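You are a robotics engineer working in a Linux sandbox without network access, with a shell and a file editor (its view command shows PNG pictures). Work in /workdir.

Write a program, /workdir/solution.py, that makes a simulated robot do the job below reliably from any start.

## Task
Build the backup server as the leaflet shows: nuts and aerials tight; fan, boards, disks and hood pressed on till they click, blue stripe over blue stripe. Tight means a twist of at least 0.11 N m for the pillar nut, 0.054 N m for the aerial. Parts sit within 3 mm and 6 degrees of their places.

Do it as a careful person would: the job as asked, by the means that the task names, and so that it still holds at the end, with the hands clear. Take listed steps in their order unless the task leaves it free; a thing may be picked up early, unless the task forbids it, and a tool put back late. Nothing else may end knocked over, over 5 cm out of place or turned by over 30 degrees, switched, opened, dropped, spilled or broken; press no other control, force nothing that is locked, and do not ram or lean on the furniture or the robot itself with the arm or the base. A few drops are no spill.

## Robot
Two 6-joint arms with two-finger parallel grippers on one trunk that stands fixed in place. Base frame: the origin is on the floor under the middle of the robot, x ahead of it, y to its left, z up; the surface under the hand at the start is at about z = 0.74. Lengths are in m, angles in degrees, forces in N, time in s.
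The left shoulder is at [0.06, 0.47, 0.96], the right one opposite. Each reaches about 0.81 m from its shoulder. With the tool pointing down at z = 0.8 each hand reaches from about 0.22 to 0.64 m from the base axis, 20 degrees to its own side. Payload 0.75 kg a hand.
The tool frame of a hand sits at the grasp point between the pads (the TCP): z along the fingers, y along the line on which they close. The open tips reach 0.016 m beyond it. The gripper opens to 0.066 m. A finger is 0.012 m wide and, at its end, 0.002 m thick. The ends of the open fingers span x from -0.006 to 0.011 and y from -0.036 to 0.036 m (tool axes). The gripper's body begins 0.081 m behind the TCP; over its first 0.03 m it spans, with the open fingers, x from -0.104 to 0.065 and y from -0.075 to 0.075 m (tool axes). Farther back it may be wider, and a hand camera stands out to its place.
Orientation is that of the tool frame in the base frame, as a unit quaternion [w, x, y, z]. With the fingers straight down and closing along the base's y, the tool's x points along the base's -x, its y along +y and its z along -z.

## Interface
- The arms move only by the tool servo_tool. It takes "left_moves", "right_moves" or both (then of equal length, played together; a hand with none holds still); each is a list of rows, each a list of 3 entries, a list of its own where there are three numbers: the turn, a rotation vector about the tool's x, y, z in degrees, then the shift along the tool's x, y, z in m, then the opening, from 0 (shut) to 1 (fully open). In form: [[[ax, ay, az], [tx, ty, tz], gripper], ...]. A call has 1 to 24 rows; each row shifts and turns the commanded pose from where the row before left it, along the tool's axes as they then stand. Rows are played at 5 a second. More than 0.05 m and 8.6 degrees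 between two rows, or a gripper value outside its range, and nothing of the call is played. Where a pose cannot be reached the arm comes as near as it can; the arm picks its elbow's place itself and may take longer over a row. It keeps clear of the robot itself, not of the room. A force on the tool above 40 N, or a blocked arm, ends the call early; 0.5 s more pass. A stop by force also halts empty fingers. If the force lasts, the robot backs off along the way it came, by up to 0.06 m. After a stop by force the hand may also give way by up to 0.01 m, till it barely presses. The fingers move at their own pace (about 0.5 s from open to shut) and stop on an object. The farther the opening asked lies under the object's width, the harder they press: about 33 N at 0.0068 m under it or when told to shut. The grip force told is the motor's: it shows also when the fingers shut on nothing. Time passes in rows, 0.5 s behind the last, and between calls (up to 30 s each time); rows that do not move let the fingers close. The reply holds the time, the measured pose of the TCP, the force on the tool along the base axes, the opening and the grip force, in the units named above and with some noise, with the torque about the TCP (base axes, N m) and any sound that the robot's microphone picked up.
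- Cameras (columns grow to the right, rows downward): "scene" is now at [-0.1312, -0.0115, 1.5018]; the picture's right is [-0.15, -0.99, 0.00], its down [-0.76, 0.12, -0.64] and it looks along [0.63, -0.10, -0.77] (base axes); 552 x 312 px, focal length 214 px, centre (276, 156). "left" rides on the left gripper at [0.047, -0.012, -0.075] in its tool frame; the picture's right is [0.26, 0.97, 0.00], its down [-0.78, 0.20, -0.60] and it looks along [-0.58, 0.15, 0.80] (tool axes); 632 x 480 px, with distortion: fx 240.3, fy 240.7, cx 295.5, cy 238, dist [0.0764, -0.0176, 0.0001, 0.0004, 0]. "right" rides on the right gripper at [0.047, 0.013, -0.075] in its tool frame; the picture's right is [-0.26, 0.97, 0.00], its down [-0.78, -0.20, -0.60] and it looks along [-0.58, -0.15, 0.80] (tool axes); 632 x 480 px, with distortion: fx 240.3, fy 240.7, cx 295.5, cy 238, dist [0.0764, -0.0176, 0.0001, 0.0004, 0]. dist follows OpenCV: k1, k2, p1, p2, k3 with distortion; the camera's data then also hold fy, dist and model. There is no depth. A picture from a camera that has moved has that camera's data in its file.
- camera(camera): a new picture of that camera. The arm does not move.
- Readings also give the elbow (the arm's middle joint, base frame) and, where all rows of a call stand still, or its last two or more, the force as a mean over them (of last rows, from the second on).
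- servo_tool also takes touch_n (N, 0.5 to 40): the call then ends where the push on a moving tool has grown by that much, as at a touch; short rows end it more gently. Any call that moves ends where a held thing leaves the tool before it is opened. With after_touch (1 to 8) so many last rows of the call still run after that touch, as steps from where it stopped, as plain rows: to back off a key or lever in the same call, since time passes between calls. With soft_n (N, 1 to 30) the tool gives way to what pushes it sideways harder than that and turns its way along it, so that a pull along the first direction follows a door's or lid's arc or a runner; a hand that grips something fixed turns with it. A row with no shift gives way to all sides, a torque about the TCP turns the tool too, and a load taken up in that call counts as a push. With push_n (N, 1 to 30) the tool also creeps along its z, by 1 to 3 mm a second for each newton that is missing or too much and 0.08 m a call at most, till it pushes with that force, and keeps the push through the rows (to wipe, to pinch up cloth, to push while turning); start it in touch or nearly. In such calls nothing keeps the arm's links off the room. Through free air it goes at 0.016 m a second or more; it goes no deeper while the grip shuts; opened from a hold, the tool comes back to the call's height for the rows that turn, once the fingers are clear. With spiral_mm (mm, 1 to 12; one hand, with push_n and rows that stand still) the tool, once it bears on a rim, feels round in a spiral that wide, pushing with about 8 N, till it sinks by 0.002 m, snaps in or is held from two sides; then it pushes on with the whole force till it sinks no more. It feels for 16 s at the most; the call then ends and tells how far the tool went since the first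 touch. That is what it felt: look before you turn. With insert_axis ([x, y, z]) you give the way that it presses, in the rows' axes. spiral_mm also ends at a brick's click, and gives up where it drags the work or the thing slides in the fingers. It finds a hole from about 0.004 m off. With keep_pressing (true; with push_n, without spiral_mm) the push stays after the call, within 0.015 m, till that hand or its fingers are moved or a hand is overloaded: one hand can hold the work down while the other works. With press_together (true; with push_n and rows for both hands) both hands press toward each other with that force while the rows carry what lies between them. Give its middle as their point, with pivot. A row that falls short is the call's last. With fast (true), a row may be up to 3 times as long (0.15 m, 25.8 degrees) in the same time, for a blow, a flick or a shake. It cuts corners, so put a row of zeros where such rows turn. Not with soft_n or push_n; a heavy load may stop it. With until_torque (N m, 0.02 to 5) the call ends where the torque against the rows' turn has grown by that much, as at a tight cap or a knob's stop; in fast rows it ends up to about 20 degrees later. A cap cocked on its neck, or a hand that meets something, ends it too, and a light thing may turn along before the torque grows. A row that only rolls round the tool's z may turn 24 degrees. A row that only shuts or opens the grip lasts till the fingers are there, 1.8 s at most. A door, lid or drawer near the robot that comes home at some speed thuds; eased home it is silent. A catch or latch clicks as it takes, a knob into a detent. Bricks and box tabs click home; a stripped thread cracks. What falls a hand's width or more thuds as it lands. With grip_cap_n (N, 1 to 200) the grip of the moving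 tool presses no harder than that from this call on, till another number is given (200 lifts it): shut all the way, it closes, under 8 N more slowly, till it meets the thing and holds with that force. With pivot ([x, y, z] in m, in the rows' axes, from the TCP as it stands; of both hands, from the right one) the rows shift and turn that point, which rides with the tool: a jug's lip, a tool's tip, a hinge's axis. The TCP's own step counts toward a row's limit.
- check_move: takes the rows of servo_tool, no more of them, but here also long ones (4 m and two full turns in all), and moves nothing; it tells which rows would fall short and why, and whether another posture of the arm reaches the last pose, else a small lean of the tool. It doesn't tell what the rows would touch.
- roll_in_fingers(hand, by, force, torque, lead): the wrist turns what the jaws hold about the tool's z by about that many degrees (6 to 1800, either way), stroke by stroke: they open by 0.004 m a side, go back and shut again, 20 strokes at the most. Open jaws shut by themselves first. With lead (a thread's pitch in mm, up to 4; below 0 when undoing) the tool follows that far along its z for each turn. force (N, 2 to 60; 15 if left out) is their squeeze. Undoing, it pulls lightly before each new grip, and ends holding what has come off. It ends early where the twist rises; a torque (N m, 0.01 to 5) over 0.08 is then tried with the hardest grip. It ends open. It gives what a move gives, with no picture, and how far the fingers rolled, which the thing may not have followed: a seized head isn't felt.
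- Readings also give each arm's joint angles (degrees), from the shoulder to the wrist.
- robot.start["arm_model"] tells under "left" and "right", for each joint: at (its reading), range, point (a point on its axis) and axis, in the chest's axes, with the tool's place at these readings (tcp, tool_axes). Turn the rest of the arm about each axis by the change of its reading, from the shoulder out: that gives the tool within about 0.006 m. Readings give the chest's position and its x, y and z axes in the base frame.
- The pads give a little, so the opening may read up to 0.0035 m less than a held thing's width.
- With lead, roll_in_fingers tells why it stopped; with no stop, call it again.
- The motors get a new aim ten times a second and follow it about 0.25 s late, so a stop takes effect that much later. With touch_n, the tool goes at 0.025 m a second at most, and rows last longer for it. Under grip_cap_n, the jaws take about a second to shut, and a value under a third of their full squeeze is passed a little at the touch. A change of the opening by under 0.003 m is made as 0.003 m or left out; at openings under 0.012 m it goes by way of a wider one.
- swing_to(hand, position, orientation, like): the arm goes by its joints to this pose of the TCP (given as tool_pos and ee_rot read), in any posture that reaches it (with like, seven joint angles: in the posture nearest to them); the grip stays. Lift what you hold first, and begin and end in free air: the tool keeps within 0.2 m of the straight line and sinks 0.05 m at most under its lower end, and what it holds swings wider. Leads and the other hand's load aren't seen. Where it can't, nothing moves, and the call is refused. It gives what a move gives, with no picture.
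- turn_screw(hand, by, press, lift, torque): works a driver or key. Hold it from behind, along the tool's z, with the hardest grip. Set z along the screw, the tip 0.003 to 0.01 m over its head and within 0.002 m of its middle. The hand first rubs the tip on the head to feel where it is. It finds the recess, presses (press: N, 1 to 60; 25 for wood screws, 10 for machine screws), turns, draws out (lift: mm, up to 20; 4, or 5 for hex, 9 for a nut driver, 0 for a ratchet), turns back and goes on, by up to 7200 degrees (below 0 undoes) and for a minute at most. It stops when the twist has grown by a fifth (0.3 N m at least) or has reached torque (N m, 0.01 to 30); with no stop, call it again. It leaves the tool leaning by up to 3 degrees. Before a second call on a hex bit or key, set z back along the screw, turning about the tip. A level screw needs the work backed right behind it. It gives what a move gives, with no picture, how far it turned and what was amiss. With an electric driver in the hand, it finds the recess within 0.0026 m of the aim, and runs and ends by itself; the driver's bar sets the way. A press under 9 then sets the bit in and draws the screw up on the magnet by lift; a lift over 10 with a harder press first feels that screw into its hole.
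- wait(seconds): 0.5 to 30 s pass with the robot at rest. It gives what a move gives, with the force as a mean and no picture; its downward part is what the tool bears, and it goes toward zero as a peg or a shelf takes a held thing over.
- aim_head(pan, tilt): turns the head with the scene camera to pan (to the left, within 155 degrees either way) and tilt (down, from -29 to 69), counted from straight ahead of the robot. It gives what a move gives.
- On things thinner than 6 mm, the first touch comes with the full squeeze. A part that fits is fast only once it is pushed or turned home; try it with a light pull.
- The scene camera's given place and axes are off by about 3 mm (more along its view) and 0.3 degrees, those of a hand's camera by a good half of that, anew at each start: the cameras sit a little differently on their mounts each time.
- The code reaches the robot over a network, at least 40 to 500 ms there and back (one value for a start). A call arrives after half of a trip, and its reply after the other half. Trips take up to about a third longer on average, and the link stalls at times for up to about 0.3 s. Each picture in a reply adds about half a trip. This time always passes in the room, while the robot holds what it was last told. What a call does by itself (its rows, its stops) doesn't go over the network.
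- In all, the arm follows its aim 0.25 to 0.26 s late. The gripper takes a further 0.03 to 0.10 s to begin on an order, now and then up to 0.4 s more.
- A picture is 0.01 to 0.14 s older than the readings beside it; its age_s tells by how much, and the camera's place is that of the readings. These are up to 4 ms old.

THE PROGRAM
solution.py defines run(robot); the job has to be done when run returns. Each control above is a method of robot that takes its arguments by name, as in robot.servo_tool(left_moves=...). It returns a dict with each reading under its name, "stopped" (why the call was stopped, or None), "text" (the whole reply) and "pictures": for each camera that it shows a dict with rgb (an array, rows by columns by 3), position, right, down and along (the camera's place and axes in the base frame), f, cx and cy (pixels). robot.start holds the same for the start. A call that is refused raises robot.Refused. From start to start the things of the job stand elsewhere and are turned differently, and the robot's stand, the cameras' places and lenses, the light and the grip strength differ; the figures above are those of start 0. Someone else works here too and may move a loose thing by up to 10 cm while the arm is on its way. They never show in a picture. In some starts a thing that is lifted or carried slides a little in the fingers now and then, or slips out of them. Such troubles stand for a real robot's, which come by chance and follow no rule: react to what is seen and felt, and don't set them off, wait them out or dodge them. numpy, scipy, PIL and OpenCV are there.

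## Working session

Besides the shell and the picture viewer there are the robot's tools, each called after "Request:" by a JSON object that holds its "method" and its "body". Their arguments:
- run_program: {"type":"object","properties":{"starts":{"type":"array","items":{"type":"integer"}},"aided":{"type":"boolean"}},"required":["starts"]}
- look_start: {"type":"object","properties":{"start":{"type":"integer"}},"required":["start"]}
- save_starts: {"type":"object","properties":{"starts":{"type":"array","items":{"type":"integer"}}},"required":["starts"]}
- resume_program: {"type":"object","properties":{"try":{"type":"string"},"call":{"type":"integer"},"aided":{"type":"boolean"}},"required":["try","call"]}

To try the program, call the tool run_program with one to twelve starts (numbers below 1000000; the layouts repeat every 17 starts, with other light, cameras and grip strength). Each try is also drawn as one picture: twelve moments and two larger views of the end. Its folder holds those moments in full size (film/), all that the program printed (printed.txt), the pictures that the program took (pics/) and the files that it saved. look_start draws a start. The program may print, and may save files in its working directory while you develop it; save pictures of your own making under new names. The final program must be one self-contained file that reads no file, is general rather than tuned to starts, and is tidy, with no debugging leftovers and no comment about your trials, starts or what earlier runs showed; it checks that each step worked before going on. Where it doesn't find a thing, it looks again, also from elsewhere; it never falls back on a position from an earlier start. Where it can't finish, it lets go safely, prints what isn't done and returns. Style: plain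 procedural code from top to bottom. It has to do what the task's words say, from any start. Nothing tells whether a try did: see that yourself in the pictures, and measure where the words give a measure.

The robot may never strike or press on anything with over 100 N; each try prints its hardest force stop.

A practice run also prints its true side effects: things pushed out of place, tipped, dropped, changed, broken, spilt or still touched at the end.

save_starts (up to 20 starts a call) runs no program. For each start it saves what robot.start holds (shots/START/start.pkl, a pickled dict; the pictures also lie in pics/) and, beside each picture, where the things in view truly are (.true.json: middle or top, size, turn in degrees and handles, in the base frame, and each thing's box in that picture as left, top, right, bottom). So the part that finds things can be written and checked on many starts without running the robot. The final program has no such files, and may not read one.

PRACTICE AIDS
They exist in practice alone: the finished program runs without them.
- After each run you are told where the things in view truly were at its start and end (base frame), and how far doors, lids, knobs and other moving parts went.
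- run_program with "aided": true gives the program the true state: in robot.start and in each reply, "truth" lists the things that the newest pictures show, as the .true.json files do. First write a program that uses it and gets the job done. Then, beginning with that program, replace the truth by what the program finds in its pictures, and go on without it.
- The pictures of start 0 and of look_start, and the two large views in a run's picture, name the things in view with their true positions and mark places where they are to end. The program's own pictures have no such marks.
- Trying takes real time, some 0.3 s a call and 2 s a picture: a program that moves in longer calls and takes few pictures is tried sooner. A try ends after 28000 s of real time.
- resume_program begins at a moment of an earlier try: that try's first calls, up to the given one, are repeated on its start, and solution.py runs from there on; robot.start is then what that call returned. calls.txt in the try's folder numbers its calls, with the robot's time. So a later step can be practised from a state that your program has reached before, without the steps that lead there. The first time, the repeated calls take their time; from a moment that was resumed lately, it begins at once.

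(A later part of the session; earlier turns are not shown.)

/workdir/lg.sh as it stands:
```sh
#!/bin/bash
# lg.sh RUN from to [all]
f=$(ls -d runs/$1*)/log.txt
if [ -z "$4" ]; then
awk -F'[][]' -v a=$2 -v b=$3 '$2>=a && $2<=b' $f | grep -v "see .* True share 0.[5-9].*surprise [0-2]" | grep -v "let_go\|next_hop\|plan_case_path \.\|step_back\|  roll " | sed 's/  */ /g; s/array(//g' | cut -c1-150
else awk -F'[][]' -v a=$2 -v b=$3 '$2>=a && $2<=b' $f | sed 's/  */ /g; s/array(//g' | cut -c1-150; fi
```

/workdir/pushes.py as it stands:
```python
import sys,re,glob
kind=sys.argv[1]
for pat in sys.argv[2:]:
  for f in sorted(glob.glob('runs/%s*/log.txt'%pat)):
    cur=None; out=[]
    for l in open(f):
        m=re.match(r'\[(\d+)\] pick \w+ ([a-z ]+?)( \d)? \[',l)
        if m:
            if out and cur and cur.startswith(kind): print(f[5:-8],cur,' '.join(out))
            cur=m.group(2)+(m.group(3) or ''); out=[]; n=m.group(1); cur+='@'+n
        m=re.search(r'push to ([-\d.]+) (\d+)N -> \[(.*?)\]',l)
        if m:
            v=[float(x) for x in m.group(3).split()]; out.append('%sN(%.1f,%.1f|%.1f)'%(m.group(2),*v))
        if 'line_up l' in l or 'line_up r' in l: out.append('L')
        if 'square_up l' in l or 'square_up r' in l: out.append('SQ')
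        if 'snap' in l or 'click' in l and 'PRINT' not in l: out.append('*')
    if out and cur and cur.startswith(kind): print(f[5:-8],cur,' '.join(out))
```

Request:
{"method": "run_program", "body": {"starts": [52,56,57,58,59,60,53,55], "aided": true}}

```text
start 52: the program ran to its end; ended at 1081 s after 526 calls; force stops 0; side effects: server chip is still touched; picture: runs/048_start52/film.png
truly, at the start (base frame, m): server case middle [0.557, -0.016, 0.757], turned -83.0 degrees; processor middle [0.338, -0.078, 0.764], turned -98.0 degrees; heat sink middle [0.387, 0.008, 0.753], turned -95.0 degrees; pillar nut middle [0.323, -0.147, 0.761], turned 60.0 degrees; pillar nut middle [0.353, -0.249, 0.747], turned -175.0 degrees; cooling fan middle [0.372, 0.125, 0.746], turned -19.0 degrees; memory module middle [0.462, 0.257, 0.769], turned -95.0 degrees; memory module middle [0.458, 0.213, 0.769], turned -95.0 degrees; wireless card middle [0.397, 0.241, 0.77], turned -95.0 degrees; hard disk middle [0.578, 0.247, 0.789], turned -95.0 degrees; hard disk middle [0.575, 0.203, 0.789], turned -95.0 degrees; server hood middle [0.524, -0.247, 0.792], turned 2.0 degrees; aerial middle [0.319, -0.214, 0.796], turned -98.0 degrees; aerial middle [0.312, -0.258, 0.796], turned -98.0 degrees; peg holder middle [0.326, -0.164, 0.751], turned -98.0 degrees; slotted holder middle [0.509, 0.231, 0.754], turned -95.0 degrees
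truly, at the end (base frame, m): server case middle [0.368, 0.048, 0.757], turned -1.0 degrees; processor middle [0.336, 0.051, 0.766], turned -1.0 degrees; heat sink middle [0.317, 0.258, 0.753], turned 180.0 degrees; pillar nut middle [0.323, -0.147, 0.761], turned 60.0 degrees; cooling fan middle [0.329, 0.376, 0.746], turned -91.0 degrees; memory module middle [0.462, 0.257, 0.769], turned -95.0 degrees; memory module middle [0.458, 0.213, 0.769], turned -95.0 degrees; wireless card middle [0.397, 0.241, 0.77], turned -95.0 degrees; hard disk middle [0.578, 0.247, 0.789], turned -95.0 degrees; hard disk middle [0.575, 0.203, 0.789], turned -95.0 degrees; server hood middle [0.524, -0.247, 0.792], turned 2.0 degrees; aerial middle [0.319, -0.214, 0.796], turned -98.0 degrees; aerial middle [0.312, -0.258, 0.796], turned -98.0 degrees; peg holder middle [0.326, -0.164, 0.751], turned -98.0 degrees; slotted holder middle [0.509, 0.231, 0.754], turned -95.0 degrees; brown pizza box left front ear middle [0.378, 0.531, 0.741], turned to -0.0 degrees (shut 90.0, open 0.0)
truly, parts that move: brown pizza box left front ear turns from 90 (shut) to 0 (open) degrees: -0 at the start, -0 to -0 on the way, -0 at the end; brown pizza box left side turns from 90 (shut) to 0 (open) degrees: -0 at the start, -0 to -0 on the way, -0 at the end; brown pizza box inner wall turns from 90 (shut) to 0 (open) degrees: -0 at the start, -0 to -0 on the way, -0 at the end; brown pizza box wall top turns from 90 (shut) to 0 (open) degrees: -0 at the start, -0 to -0 on the way, -0 at the end
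[162] Setback with the processor: the processor does not go in
[216] Setback with the processor: the processor does not go in
[268] Setback with the processor: the processor does not go in
[316] Setback with the processor: the processor does not go in
[370] Setback with the processor: the processor does not go in
[421] Setback with the processor: the processor does not go in
[475] Setback with the processor: the processor does not go in
[526] Setback with the processor: the processor does not go in
ABORT too many setbacks

start 56: the program ran to its end; ended at 576 s after 298 calls; force stops 0; side effects: none; picture: runs/048_start56/film.png
truly, at the start (base frame, m): server case middle [0.603, -0.029, 0.757], turned -95.0 degrees; processor middle [0.416, -0.109, 0.764], turned -96.0 degrees; heat sink middle [0.6, 0.295, 0.753], turned 91.0 degrees; pillar nut middle [0.335, -0.102, 0.747], turned 130.0 degrees; pillar nut middle [0.358, -0.289, 0.753], turned 172.0 degrees; cooling fan middle [0.406, 0.032, 0.746], turned -148.0 degrees; memory module middle [0.417, 0.21, 0.769], turned -90.0 degrees; memory module middle [0.417, 0.166, 0.769], turned -90.0 degrees; wireless card middle [0.354, 0.188, 0.77], turned -90.0 degrees; hard disk middle [0.534, 0.209, 0.789], turned -90.0 degrees; hard disk middle [0.534, 0.165, 0.789], turned -90.0 degrees; server hood middle [0.568, -0.236, 0.792], turned -7.0 degrees; aerial middle [0.402, -0.245, 0.796], turned -96.0 degrees; aerial middle [0.398, -0.29, 0.796], turned -96.0 degrees; peg holder middle [0.407, -0.195, 0.751], turned -96.0 degrees; slotted holder middle [0.467, 0.188, 0.754], turned -90.0 degrees
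truly, at the end (base frame, m): server case middle [0.395, 0.036, 0.757], turned 88.0 degrees; heat sink middle [0.394, 0.003, 0.775], turned 88.0 degrees; pillar nut middle [0.335, -0.102, 0.747], turned 130.0 degrees; pillar nut middle [0.358, -0.289, 0.753], turned 172.0 degrees; cooling fan middle [0.473, 0.294, 0.746], turned -165.0 degrees; memory module middle [0.417, 0.21, 0.769], turned -90.0 degrees; memory module middle [0.417, 0.166, 0.769], turned -90.0 degrees; wireless card middle [0.354, 0.188, 0.77], turned -90.0 degrees; hard disk middle [0.534, 0.209, 0.789], turned -90.0 degrees; server hood middle [0.568, -0.236, 0.792], turned -7.0 degrees; aerial middle [0.402, -0.245, 0.796], turned -96.0 degrees; aerial middle [0.398, -0.29, 0.796], turned -96.0 degrees; slotted holder middle [0.467, 0.188, 0.754], turned -90.0 degrees; peg holder middle [0.407, -0.195, 0.751], turned -96.0 degrees; webcam middle [0.475, 0.375, 0.749], turned -6.0 degrees; usb hub middle [0.605, 0.38, 0.748], turned 5.0 degrees
truly, parts that move: brown pizza box left front ear turns from 90 (shut) to 0 (open) degrees: -0 at the start, -0 to -0 on the way, -0 at the end; brown pizza box left side turns from 90 (shut) to 0 (open) degrees: -0 at the start, -0 to -0 on the way, -0 at the end; brown pizza box inner wall turns from 90 (shut) to 0 (open) degrees: -0 at the start, -0 to -0 on the way, -0 at the end; brown pizza box wall top turns from 90 (shut) to 0 (open) degrees: -0 at the start, -0 to -0 on the way, -0 at the end
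[214] Setback with the nut 1: no grip leads the nut 1 to its seat
[225] Setback with the nut 1: the case is not where it was
[247] Setback with the nut 1: no grip leads the nut 1 to its seat
[264] Setback with the nut 1: no grip leads the nut 1 to its seat
[264] Setback with the nut 1: no grip leads the nut 1 to its seat
[280] Setback with the nut 1: no grip leads the nut 1 to its seat
[280] Setback with the nut 1: no grip leads the nut 1 to its seat
[298] Setback with the nut 1: no grip leads the nut 1 to its seat
ABORT too many setbacks

start 57: the program ran to its end; ended at 599 s after 342 calls; force stops 0; side effects: none; picture: runs/048_start57/film.png
truly, at the start (base frame, m): server case middle [0.448, 0.027, 0.757], turned -95.0 degrees; processor middle [0.224, -0.019, 0.764], turned -93.0 degrees; heat sink middle [0.301, 0.097, 0.753], turned 161.0 degrees; pillar nut middle [0.301, 0.011, 0.747], turned 133.0 degrees; pillar nut middle [0.276, -0.096, 0.747], turned 67.0 degrees; cooling fan middle [0.321, -0.05, 0.746], turned 87.0 degrees; memory module middle [0.324, 0.255, 0.769], turned -95.0 degrees; memory module middle [0.321, 0.211, 0.769], turned -95.0 degrees; wireless card middle [0.26, 0.239, 0.77], turned -95.0 degrees; hard disk middle [0.441, 0.244, 0.789], turned -95.0 degrees; hard disk middle [0.437, 0.201, 0.789], turned -95.0 degrees; server hood middle [0.438, -0.192, 0.792], turned 7.0 degrees; aerial middle [0.216, -0.156, 0.796], turned -93.0 degrees; aerial middle [0.214, -0.201, 0.796], turned -93.0 degrees; peg holder middle [0.219, -0.106, 0.751], turned -93.0 degrees; slotted holder middle [0.372, 0.228, 0.754], turned -95.0 degrees
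truly, at the end (base frame, m): server case middle [0.365, 0.043, 0.757], turned -105.0 degrees; processor middle [0.224, -0.022, 0.764], turned -93.0 degrees; heat sink middle [0.247, 0.116, 0.753], turned 151.0 degrees; cooling fan middle [0.325, 0.346, 0.746], turned 1.0 degrees; memory module middle [0.324, 0.255, 0.769], turned -95.0 degrees; memory module middle [0.321, 0.211, 0.769], turned -95.0 degrees; hard disk middle [0.441, 0.244, 0.789], turned -95.0 degrees; hard disk middle [0.437, 0.201, 0.789], turned -95.0 degrees; server hood middle [0.438, -0.192, 0.792], turned 7.0 degrees; aerial middle [0.216, -0.156, 0.796], turned -93.0 degrees; aerial middle [0.214, -0.201, 0.796], turned -93.0 degrees; webcam middle [0.325, 0.425, 0.749], turned -6.0 degrees; brown pizza box left front ear middle [0.278, 0.581, 0.741], turned to -0.0 degrees (shut 90.0, open 0.0); brown pizza box inner wall middle [0.385, 0.524, 0.741], turned to -0.0 degrees (shut 90.0, open 0.0); brown pizza box wall top middle [0.385, 0.552, 0.741], turned to -0.0 degrees (shut 90.0, open 0.0); brown pizza box front wall middle [0.385, 0.581, 0.741], turned to -0.0 degrees (shut 90.0, open 0.0)
truly, parts that move: brown pizza box left front ear turns from 90 (shut) to 0 (open) degrees: -0 at the start, -0 to -0 on the way, -0 at the end; brown pizza box inner wall turns from 90 (shut) to 0 (open) degrees: -0 at the start, -0 to -0 on the way, -0 at the end; brown pizza box wall top turns from 90 (shut) to 0 (open) degrees: -0 at the start, -0 to -0 on the way, -0 at the end; brown pizza box front wall turns from 90 (shut) to 0 (open) degrees: -0 at the start, -0 to -0 on the way, -0 at the end
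[116] Setback with the processor: the processor is not where it was
[150] Setback with the processor: the processor is nowhere to be seen
[182] Setback with the processor: the processor is nowhere to be seen
[214] Setback with the processor: the processor is nowhere to be seen
[246] Setback with the processor: the processor is nowhere to be seen
[278] Setback with the processor: the processor is nowhere to be seen
[310] Setback with the processor: the processor is nowhere to be seen
[342] Setback with the processor: the processor is nowhere to be seen
ABORT too many setbacks

start 58: the program ran to its end; ended at 1438 s after 732 calls; force stops 0; side effects: server aerial1 is still touched; picture: runs/048_start58/film.png
truly, at the start (base frame, m): server case middle [0.562, 0.002, 0.757], turned -85.0 degrees; processor middle [0.317, -0.055, 0.764], turned -82.0 degrees; heat sink middle [0.334, 0.054, 0.753], turned 38.0 degrees; pillar nut middle [0.342, -0.137, 0.761], turned -24.0 degrees; pillar nut middle [0.391, -0.328, 0.747], turned -117.0 degrees; cooling fan middle [0.318, 0.191, 0.746], turned -98.0 degrees; memory module middle [0.461, 0.222, 0.769], turned -87.0 degrees; memory module middle [0.463, 0.178, 0.769], turned -87.0 degrees; wireless card middle [0.399, 0.196, 0.77], turned -87.0 degrees; hard disk middle [0.578, 0.228, 0.789], turned -87.0 degrees; hard disk middle [0.58, 0.184, 0.789], turned -87.0 degrees; server hood middle [0.543, -0.24, 0.792], turned 6.0 degrees; aerial middle [0.335, -0.19, 0.796], turned -82.0 degrees; aerial middle [0.341, -0.235, 0.796], turned -82.0 degrees; peg holder middle [0.329, -0.141, 0.751], turned -82.0 degrees; slotted holder middle [0.512, 0.202, 0.754], turned -87.0 degrees
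truly, at the end (base frame, m): server case middle [0.362, 0.082, 0.757], turned -7.0 degrees; server hood middle [0.362, 0.082, 0.802], turned -7.0 degrees; aerial middle [0.293, 0.142, 0.882], turned 54.0 degrees; aerial middle [0.434, 0.122, 0.917], turned -6.0 degrees; slotted holder middle [0.512, 0.204, 0.754], turned -88.0 degrees; brown pizza box left front ear middle [0.378, 0.531, 0.741], turned to -0.0 degrees (shut 90.0, open 0.0); webcam middle [0.425, 0.375, 0.749], turned -6.0 degrees; peg holder middle [0.328, -0.141, 0.751], turned -82.0 degrees; usb hub middle [0.555, 0.38, 0.748], turned 5.0 degrees; brown pizza box left side middle [0.378, 0.638, 0.741], turned to -0.0 degrees (shut 90.0, open 0.0); brown pizza box inner wall middle [0.485, 0.474, 0.741], turned to -0.0 degrees (shut 90.0, open 0.0); brown pizza box wall top middle [0.485, 0.502, 0.741], turned to -0.0 degrees (shut 90.0, open 0.0); brown pizza box front wall middle [0.485, 0.531, 0.741], turned to -0.0 degrees (shut 90.0, open 0.0); brown pizza box middle [0.485, 0.638, 0.741], turned 0.0 degrees; brown pizza box left back ear middle [0.378, 0.745, 0.741], turned to 0.0 degrees (shut 90.0, open 0.0); leaflet middle [0.803, -0.079, 0.873], turned -88.0 degrees
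truly, parts that move: brown pizza box left front ear turns from 90 (shut) to 0 (open) degrees: -0 at the start, -0 to -0 on the way, -0 at the end; brown pizza box left side turns from 90 (shut) to 0 (open) degrees: -0 at the start, -0 to -0 on the way, -0 at the end; brown pizza box inner wall turns from 90 (shut) to 0 (open) degrees: -0 at the start, -0 to -0 on the way, -0 at the end; brown pizza box wall top turns from 90 (shut) to 0 (open) degrees: -0 at the start, -0 to -0 on the way, -0 at the end; brown pizza box front wall turns from 90 (shut) to 0 (open) degrees: -0 at the start, -0 to -0 on the way, -0 at the end; brown pizza box left back ear turns from 90 (shut) to 0 (open) degrees: 0 at the start, 0 to 0 on the way, 0 at the end
[88] Setback with the processor: the processor is not where it was
[732] Setback with the aerial 2: a place is beyond the right hand's reach
[732] Setback with the aerial 2: a place is beyond the right hand's reach
[732] Setback with the aerial 2: a place is beyond the right hand's reach
[732] Setback with the aerial 2: a place is beyond the right hand's reach
[732] Setback with the aerial 2: a place is beyond the right hand's reach
[732] Setback with the aerial 2: a place is beyond the right hand's reach
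[732] Setback with the aerial 2: a place is beyond the right hand's reach
ABORT too many setbacks

start 59: the program ran to its end; ended at 1632 s after 835 calls; force stops 0; side effects: none; picture: runs/048_start59/film.png
truly, at the start (base frame, m): server case middle [0.551, 0.131, 0.757], turned -82.0 degrees; processor middle [0.315, 0.025, 0.764], turned -83.0 degrees; heat sink middle [0.363, 0.243, 0.753], turned -78.0 degrees; pillar nut middle [0.281, 0.115, 0.747], turned -173.0 degrees; pillar nut middle [0.379, -0.088, 0.747], turned -18.0 degrees; cooling fan middle [0.374, 0.162, 0.746], turned -83.0 degrees; memory module middle [0.438, 0.399, 0.769], turned -87.0 degrees; memory module middle [0.44, 0.355, 0.769], turned -87.0 degrees; wireless card middle [0.376, 0.373, 0.77], turned -87.0 degrees; hard disk middle [0.555, 0.405, 0.789], turned -87.0 degrees; hard disk middle [0.557, 0.361, 0.789], turned -87.0 degrees; server hood middle [0.54, -0.095, 0.792], turned 0.0 degrees; aerial middle [0.332, -0.111, 0.796], turned -83.0 degrees; aerial middle [0.338, -0.155, 0.796], turned -83.0 degrees; peg holder middle [0.326, -0.061, 0.751], turned -83.0 degrees; slotted holder middle [0.489, 0.379, 0.754], turned -87.0 degrees
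truly, at the end (base frame, m): server case middle [0.429, 0.135, 0.757], turned 26.0 degrees; server hood middle [0.429, 0.135, 0.802], turned 25.0 degrees; aerial middle [0.37, 0.106, 0.842], turned -156.0 degrees; aerial middle [0.339, -0.157, 0.796], turned -83.0 degrees; peg holder middle [0.327, -0.063, 0.751], turned -83.0 degrees; slotted holder middle [0.489, 0.379, 0.754], turned -87.0 degrees; webcam middle [0.425, 0.525, 0.749], turned -6.0 degrees; leaflet middle [0.779, 0.115, 0.873], turned -88.0 degrees
[639] Setback with the aerial 1: the aerial 1 is not where it was
[669] Setback with the aerial 1: the aerial 1 is not where it was
[695] Setback with the aerial 1: the aerial 1 is not where it was
[721] Setback with the aerial 1: the aerial 1 is not where it was
[749] Setback with the aerial 1: the aerial 1 is not where it was
[776] Setback with the aerial 1: the aerial 1 is not where it was
[807] Setback with the aerial 1: the aerial 1 is not where it was
[835] Setback with the aerial 1: the aerial 1 is not where it was
ABORT too many setbacks

start 60: the program ran to its end; ended at 1586 s after 924 calls; force stops 0; side effects: none; picture: runs/048_start60/film.png
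truly, at the start (base frame, m): server case middle [0.487, 0.055, 0.757], turned -79.0 degrees; processor middle [0.308, -0.07, 0.764], turned -96.0 degrees; heat sink middle [0.302, 0.138, 0.753], turned -105.0 degrees; pillar nut middle [0.358, 0.041, 0.747], turned -159.0 degrees; pillar nut middle [0.243, 0.069, 0.753], turned -173.0 degrees; cooling fan middle [0.268, 0.045, 0.746], turned -111.0 degrees; memory module middle [0.34, 0.284, 0.769], turned -97.0 degrees; memory module middle [0.334, 0.241, 0.769], turned -97.0 degrees; wireless card middle [0.275, 0.27, 0.77], turned -97.0 degrees; hard disk middle [0.456, 0.27, 0.789], turned -97.0 degrees; hard disk middle [0.451, 0.227, 0.789], turned -97.0 degrees; server hood middle [0.47, -0.177, 0.792], turned 175.0 degrees; aerial middle [0.294, -0.207, 0.796], turned -96.0 degrees; aerial middle [0.29, -0.251, 0.796], turned -96.0 degrees; slotted holder middle [0.386, 0.257, 0.754], turned -97.0 degrees; webcam middle [0.375, 0.425, 0.749], turned -6.0 degrees
truly, at the end (base frame, m): server case middle [0.388, 0.055, 0.757], turned -127.0 degrees; server hood middle [0.388, 0.055, 0.802], turned -127.0 degrees; aerial middle [0.474, 0.083, 0.882], turned -81.0 degrees; aerial middle [0.383, -0.036, 0.882], turned 23.0 degrees; webcam middle [0.375, 0.425, 0.749], turned -6.0 degrees; brown pizza box left front ear middle [0.328, 0.581, 0.741], turned to -0.0 degrees (shut 90.0, open 0.0); brown pizza box inner wall middle [0.435, 0.524, 0.741], turned to -0.0 degrees (shut 90.0, open 0.0); brown pizza box wall top middle [0.435, 0.552, 0.741], turned to -0.0 degrees (shut 90.0, open 0.0); brown pizza box front wall middle [0.435, 0.581, 0.741], turned to -0.0 degrees (shut 90.0, open 0.0); brown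 pizza box left side middle [0.328, 0.688, 0.741], turned to -0.0 degrees (shut 90.0, open 0.0); usb hub middle [0.505, 0.43, 0.748], turned 5.0 degrees; slotted holder middle [0.386, 0.257, 0.754], turned -97.0 degrees; brown pizza box middle [0.435, 0.688, 0.741], turned 0.0 degrees; brown pizza box right front ear middle [0.542, 0.581, 0.741], turned to -0.0 degrees (shut 90.0, open 0.0); peg holder middle [0.299, -0.158, 0.751], turned -96.0 degrees; brown pizza box left back ear middle [0.328, 0.795, 0.741], turned to 0.0 degrees (shut 90.0, open 0.0)
truly, parts that move: brown pizza box left front ear turns from 90 (shut) to 0 (open) degrees: -0 at the start, -0 to -0 on the way, -0 at the end; brown pizza box inner wall turns from 90 (shut) to 0 (open) degrees: -0 at the start, -0 to -0 on the way, -0 at the end; brown pizza box wall top turns from 90 (shut) to 0 (open) degrees: -0 at the start, -0 to -0 on the way, -0 at the end; brown pizza box front wall turns from 90 (shut) to 0 (open) degrees: -0 at the start, -0 to -0 on the way, -0 at the end; brown pizza box left side turns from 90 (shut) to 0 (open) degrees: -0 at the start, -0 to -0 on the way, -0 at the end; brown pizza box right front ear turns from 90 (shut) to 0 (open) degrees: -0 at the start, -0 to -0 on the way, -0 at the end; brown pizza box left back ear turns from 90 (shut) to 0 (open) degrees: 0 at the start, 0 to 0 on the way, 0 at the end
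[852] Setback with the aerial 2: the aerial 2 does not go in
[924] The server is built.

start 53: the program ran to its end; ended at 1464 s after 799 calls; force stops 0; side effects: none; picture: runs/048_start53/film.png
truly, at the start (base frame, m): server case middle [0.599, 0.05, 0.757], turned 0.0 degrees; processor middle [0.357, -0.026, 0.764], turned -88.0 degrees; heat sink middle [0.442, 0.122, 0.753], turned -6.0 degrees; pillar nut middle [0.567, 0.16, 0.747], turned 75.0 degrees; pillar nut middle [0.338, 0.152, 0.747], turned -118.0 degrees; cooling fan middle [0.365, 0.057, 0.746], turned 8.0 degrees; memory module middle [0.487, 0.291, 0.769], turned -84.0 degrees; memory module middle [0.492, 0.247, 0.769], turned -84.0 degrees; wireless card middle [0.427, 0.263, 0.77], turned -84.0 degrees; hard disk middle [0.604, 0.302, 0.789], turned -84.0 degrees; hard disk middle [0.608, 0.258, 0.789], turned -84.0 degrees; server hood middle [0.569, -0.158, 0.792], turned -23.0 degrees; aerial middle [0.361, -0.163, 0.796], turned -88.0 degrees; aerial middle [0.363, -0.208, 0.796], turned -88.0 degrees; peg holder middle [0.36, -0.113, 0.751], turned -88.0 degrees; webcam middle [0.475, 0.425, 0.749], turned -6.0 degrees
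truly, at the end (base frame, m): server case middle [0.426, 0.129, 0.757], turned 11.0 degrees; server hood middle [0.426, 0.129, 0.802], turned 11.0 degrees; aerial middle [0.343, 0.166, 0.882], turned -63.0 degrees; aerial middle [0.49, 0.194, 0.882], turned -79.0 degrees; webcam middle [0.475, 0.425, 0.749], turned -6.0 degrees; brown pizza box left front ear middle [0.428, 0.581, 0.741], turned to -0.0 degrees (shut 90.0, open 0.0); brown pizza box inner wall middle [0.535, 0.524, 0.741], turned to -0.0 degrees (shut 90.0, open 0.0); brown pizza box left side middle [0.428, 0.688, 0.741], turned to -0.0 degrees (shut 90.0, open 0.0); brown pizza box wall top middle [0.535, 0.552, 0.741], turned to -0.0 degrees (shut 90.0, open 0.0); brown pizza box front wall middle [0.535, 0.581, 0.741], turned to -0.0 degrees (shut 90.0, open 0.0); slotted holder middle [0.539, 0.274, 0.754], turned -84.0 degrees; usb hub middle [0.605, 0.43, 0.748], turned 5.0 degrees
truly, parts that move: brown pizza box left front ear turns from 90 (shut) to 0 (open) degrees: -0 at the start, -0 to -0 on the way, -0 at the end; brown pizza box inner wall turns from 90 (shut) to 0 (open) degrees: -0 at the start, -0 to -0 on the way, -0 at the end; brown pizza box left side turns from 90 (shut) to 0 (open) degrees: -0 at the start, -0 to -0 on the way, -0 at the end; brown pizza box wall top turns from 90 (shut) to 0 (open) degrees: -0 at the start, -0 to -0 on the way, -0 at the end; brown pizza box front wall turns from 90 (shut) to 0 (open) degrees: -0 at the start, -0 to -0 on the way, -0 at the end
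[799] The server is built.

start 55: the program ran to its end; ended at 1203 s after 642 calls; force stops 0; side effects: none; picture: runs/048_start55/film.png
truly, at the start (base frame, m): server case middle [0.478, 0.067, 0.757], turned 92.0 degrees; processor middle [0.351, 0.012, 0.764], turned -89.0 degrees; heat sink middle [0.339, 0.17, 0.753], turned -162.0 degrees; pillar nut middle [0.308, -0.23, 0.747], turned 170.0 degrees; pillar nut middle [0.294, -0.178, 0.747], turned -96.0 degrees; cooling fan middle [0.319, 0.28, 0.746], turned -115.0 degrees; memory module middle [0.456, 0.328, 0.769], turned -95.0 degrees; memory module middle [0.452, 0.284, 0.769], turned -95.0 degrees; wireless card middle [0.391, 0.312, 0.77], turned -95.0 degrees; hard disk middle [0.573, 0.317, 0.789], turned -95.0 degrees; hard disk middle [0.568, 0.273, 0.789], turned -95.0 degrees; server hood middle [0.536, -0.127, 0.792], turned 0.0 degrees; aerial middle [0.354, -0.125, 0.796], turned -89.0 degrees; aerial middle [0.355, -0.17, 0.796], turned -89.0 degrees; peg holder middle [0.353, -0.075, 0.751], turned -89.0 degrees; slotted holder middle [0.503, 0.301, 0.754], turned -95.0 degrees
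truly, at the end (base frame, m): server case middle [0.402, 0.161, 0.757], turned 79.0 degrees; heat sink middle [0.395, 0.13, 0.775], turned 79.0 degrees; pillar nut middle [0.353, 0.137, 0.783], turned 60.0 degrees; pillar nut middle [0.439, 0.121, 0.783], turned 18.0 degrees; cooling fan middle [0.395, 0.13, 0.79], turned -101.0 degrees; memory module middle [0.387, 0.084, 0.767], turned 79.0 degrees; memory module middle [0.405, 0.174, 0.767], turned 79.0 degrees; wireless card middle [0.443, 0.084, 0.768], turned 79.0 degrees; hard disk middle [0.407, 0.206, 0.794], turned 79.0 degrees; server hood middle [0.536, -0.127, 0.792], turned 0.0 degrees; aerial middle [0.354, -0.125, 0.796], turned -89.0 degrees; aerial middle [0.355, -0.17, 0.796], turned -89.0 degrees; slotted holder middle [0.503, 0.301, 0.754], turned -95.0 degrees; webcam middle [0.425, 0.475, 0.749], turned -6.0 degrees; peg holder middle [0.353, -0.075, 0.751], turned -89.0 degrees; usb hub middle [0.555, 0.48, 0.748], turned 5.0 degrees
truly, parts that move: brown pizza box left front ear turns from 90 (shut) to 0 (open) degrees: -0 at the start, -0 to -0 on the way, -0 at the end
[86] Setback with the processor: the processor is off its seat
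[532] Setback with the disk 1: the disk 1 does not go down
[551] Setback with the disk 1: the disk 1 has not clicked
[569] Setback with the disk 1: the disk 1 has not clicked
[587] Setback with the disk 1: the disk 1 has not clicked
[606] Setback with the disk 1: the disk 1 has not clicked
[624] Setback with the disk 1: the disk 1 has not clicked
[642] Setback with the disk 1: the disk 1 has not clicked
ABORT too many setbacks
```

```bash
cd /workdir; ./lg.sh 048_start52 95 130 | grep -E "pick|held|push|see proc|line_up d" | cut -c1-125 | head -24; python3 pushes.py proc 048 | cut -c1-420 | grep " L "; python3 pushes.py disk 048 | cut -c1-480 | grep " L "
```

```text
[100] pick right processor [343 -77 761 -98 0] lean 8 w 38 at [0. 0. 2.]
[108] pick done 9s ('F [-2. -2.2 2.6] T [ 0.09 -0.11 0. ] w 36.3 sq 32', [ 0.5, -0. , -1.3, 0. , -0.1, -0. ]))
[110] held processor [ 0.4 -0. -1.3 -0. -0.4 -0.1] true [0.338, -0.079, 0.794] yaw -98.0 tilt 1 est-true [ 3. 2. -1.]
[114] held processor [ 0.8 -0.1 -1.8 -0.1 -1.2 -0.1] true [0.334, 0.051, 0.794] yaw -1.0 tilt 1 est-true [ 2. 1. -0.]
[116] held processor [ 0.9 -0.1 -2. -0.2 -1.7 -0.1] true [0.335, 0.05, 0.77] yaw -1.0 tilt 1 est-true [ 2. 1. -0.]
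[117] line_up done 12s [ 0.9 -0.1 -2. -0.2 -1.7 -0.1]
[118] push to 0.0 2N -> [0.1 1. 2.3] [ 0.5 -0.1 0. ] F [-1.3 -1.4 6.5] T [ 0.08 -0.24 -0.04] w 36.3 sq 32
[120] push to 0.0 2N -> [0. 2.8 2.3] [ 0.7 -0.1 0.1] F [ 0. -1.7 4.8] T [-0.06 -0.03 0.05] w 36.3 sq 33
[122] push to 0.0 2N -> [-0.4 -0.6 2.4] [ 0.7 -0.1 0.1] F [1.7 2.8 8. ] T [-0.04 -0.14 -0.02] w 36.3 sq 33
[125] held processor [ 1. -0.1 -2.1 -0.3 -2. -0.1] true [0.334, 0.049, 0.796] yaw -1.0 tilt 1 est-true [ 2. 2. -1.]
[127] held processor [ 1.1 -0.1 -2. -0.5 -2.1 -0.1] true [0.335, 0.049, 0.769] yaw -1.0 tilt 2 est-true [ 2. 1. -0.]
048_start52 processor@100 L 2N(0.1,1.0|2.3) 2N(0.0,2.8|2.3) 2N(-0.4,-0.6|2.4) L 2N(-0.2,-0.8|2.7) 2N(-0.3,-0.5|2.6) 2N(0.2,-0.5|2.4) L 2N(0.3,-0.1|2.6) 2N(-1.7,-2.8|3.1) 2N(1.3,3.0|2.7) L 2N(0.5,0.6|3.0) 2N(-0.0,-0.3|2.9) 2N(1.0,2.8|3.0) L 2N(0.4,0.9|2.6) 2N(-0.5,0.5|2.8) 2N(0.2,0.4|3.0) L 2N(0.8,-0.4|3.1) 2N(-0.2,0.6|2.8) 2N(0.1,0.6|3.1) L 2N(0.4,-0.3|2.8) 2N(-0.8,-2.1|3.0) 2N(1.2,0.5|3.0) L 2N(0.2,1.1|3.0) 2N(1.0,-
048_start53 processor@110 L 2N(0.5,-0.0|0.7) 5N(0.5,-0.5|0.6)
048_start55 processor@63 L 2N(0.2,-0.4|2.0) 5N(-0.3,-1.4|2.2)
048_start55 processor@86 L 2N(-0.1,-0.2|-0.3) 5N(-0.1,0.2|-0.5)
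048_start56 processor@142 L 2N(0.4,-1.0|0.8) 5N(1.1,-1.0|0.9)
048_start58 processor@105 L 2N(-0.0,1.1|1.6) 5N(0.8,0.8|2.0)
048_start59 processor@71 L 2N(0.0,-0.0|0.3) 5N(0.8,0.0|-0.3)
048_start60 processor@87 L 2N(-0.3,-0.2|0.6) 5N(-0.0,-0.1|0.5)
048_start53 disk 1@506 L 0N(0.6,-0.3|14.6) 3N(1.6,-0.3|14.5) 0N(1.7,-2.7|16.2) 0N(-0.2,0.9|14.9) 3N(-0.0,1.0|7.5) 3N(0.3,0.9|0.5) 9N(0.8,0.3|-0.4) 14N(0.3,0.5|-0.3) 19N(0.3,0.6|-0.5) 24N(0.2,1.2|-0.5) * 29N(0.5,0.7|-1.6)
048_start53 disk 2@542 L 0N(0.7,-1.8|14.6) 3N(1.3,-1.1|7.0) 3N(1.2,-1.1|2.1) 9N(1.4,-1.1|-0.8) 14N(1.4,-1.1|-0.8) 19N(1.4,-1.2|-0.8) * 24N(1.2,-0.1|-1.7)
048_start55 disk 1@499 L 0N(0.4,-0.1|14.7) 3N(-0.3,0.8|13.8) 0N(-0.1,-2.5|15.0) 3N(-0.1,-1.6|11.8) 3N(-0.5,-1.1|8.4) 3N(-0.6,-0.9|5.4) 9N(-0.6,-1.1|5.3) 14N(-0.7,-1.3|5.2) 19N(-0.6,-1.2|5.1) 24N(-0.6,-1.3|4.9) 29N(-0.6,-1.6|3.7) 33N(-0.6,-2.2|2.5) L 0N(-0.2,1.0|13.0) 3N(-0.2,2.8|4.7) 9N(-0.3,1.8|2.0) 14N(-0.3,1.8|1.9) 19N(-0.6,1.2|1.9) 24N(-0.5,1.2|1.8) 29N(-0.5,0.9|1.0) 33N(-0.5,1.2|0.8)
048_start58 disk 1@527 L 0N(0.5,-0.1|13.4) 3N(0.0,0.5|5.2) 9N(1.2,-0.2|3.7) * 14N(0.8,-0.4|2.8)
048_start58 disk 2@557 L 0N(-0.4,1.0|13.6) 3N(-0.7,0.7|6.1) 3N(-0.0,0.7|-0.1) 9N(0.3,-0.1|-0.4) 14N(0.6,-0.1|-0.7) 19N(-0.2,0.9|-0.6) * 24N(0.6,1.0|-1.4)
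048_start59 disk 1@494 L 0N(0.1,1.0|11.2) 3N(-0.2,1.6|1.8) 9N(0.2,0.9|-0.4) 14N(0.0,1.8|-0.3) * 19N(0.2,1.8|-1.8)
048_start59 disk 2@526 L 0N(-0.3,-0.2|12.3) 3N(-0.0,0.7|2.5) 9N(0.1,-0.1|-0.4) 14N(-0.0,0.2|-0.1) * 19N(-0.1,0.8|-1.4)
048_start60 disk 1@504 L 0N(-1.0,0.8|14.1) 3N(0.3,0.3|13.4) 0N(0.6,1.6|14.9) 3N(1.1,1.9|14.5) 0N(1.9,2.4|15.7) 3N(2.6,4.7|15.4) SQ L 0N(0.5,0.5|15.3) 3N(1.4,1.8|15.3) 0N(-1.4,2.7|16.6) 0N(0.1,0.4|14.8) 3N(1.3,1.4|15.2) SQ L 0N(-0.7,-0.7|15.7) 3N(0.3,1.4|9.9) 3N(-0.2,0.2|2.4) 9N(-0.3,0.4|0.8) * 14N(0.0,1.1|-0.6)
048_start60 disk 2@584 L 0N(0.3,-0.7|11.5) 3N(0.3,-0.3|4.2) 9N(0.0,-0.4|-0.7) 14N(0.9,0.4|-0.7) 19N(-0.0,-0.3|-0.5) * 24N(0.0,0.3|-1.5)
```

```bash
cd /workdir && ls && wc -l src/* && cat build.py
```

```text
allmock.sh
allplan.sh
an1.py
an2.py
an3.py
an4.py
an_mv.py
an_mv2.py
an_mv3.py
an_mv4.py
an_mv5.py
an_n.py
ba0.py
base_explore.py
build.py
c3.py
c4.py
c5.py
c6.py
c_case.py
c_case2.py
c_models.py
c_nut.py
c_nut2.py
c_nut3.py
c_parts.py
c_pts.py
c_pts2.py
cal2.py
calib.py
casefits.pkl
ckcam.py
dev.py
ed.py
exp
fing0.py
fing1.py
fitsag.py
full.py
kerr.py
kin.py
lay.py
lg.sh
m.py
mock.py
models_p.py
mont.py
pics
plot.py
pushes.py
rp.py
runs
shots
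solution.py
src
src_old
start0
sv.py
t1.py
t2.py
t3.py
t4.py
t5.py
t_plan.py
t_search.py
tf.py
tf2.py
truth_tab.py
v
    80 src/10_geometry.py
    49 src/15_kinematics.py
   124 src/20_shapes.py
   119 src/25_parts.py
   230 src/30_vision.py
   162 src/35_world.py
   195 src/40_arms.py
   114 src/42_room.py
   158 src/45_looking.py
   311 src/47_search.py
   189 src/50_grips.py
    97 src/55_case.py
   154 src/60_handling.py
    65 src/65_ways.py
   268 src/70_fitting.py
    68 src/80_job.py
  2383 total
import sys,glob
parts=[open(f).read() for f in sorted(glob.glob('/workdir/src/*.py'))]
for f in sys.argv[1:]: parts.append('\n\n'+open(f).read())
open('/workdir/solution.py','w').write(''.join(parts))
compile(''.join(parts),'solution.py','exec')
```

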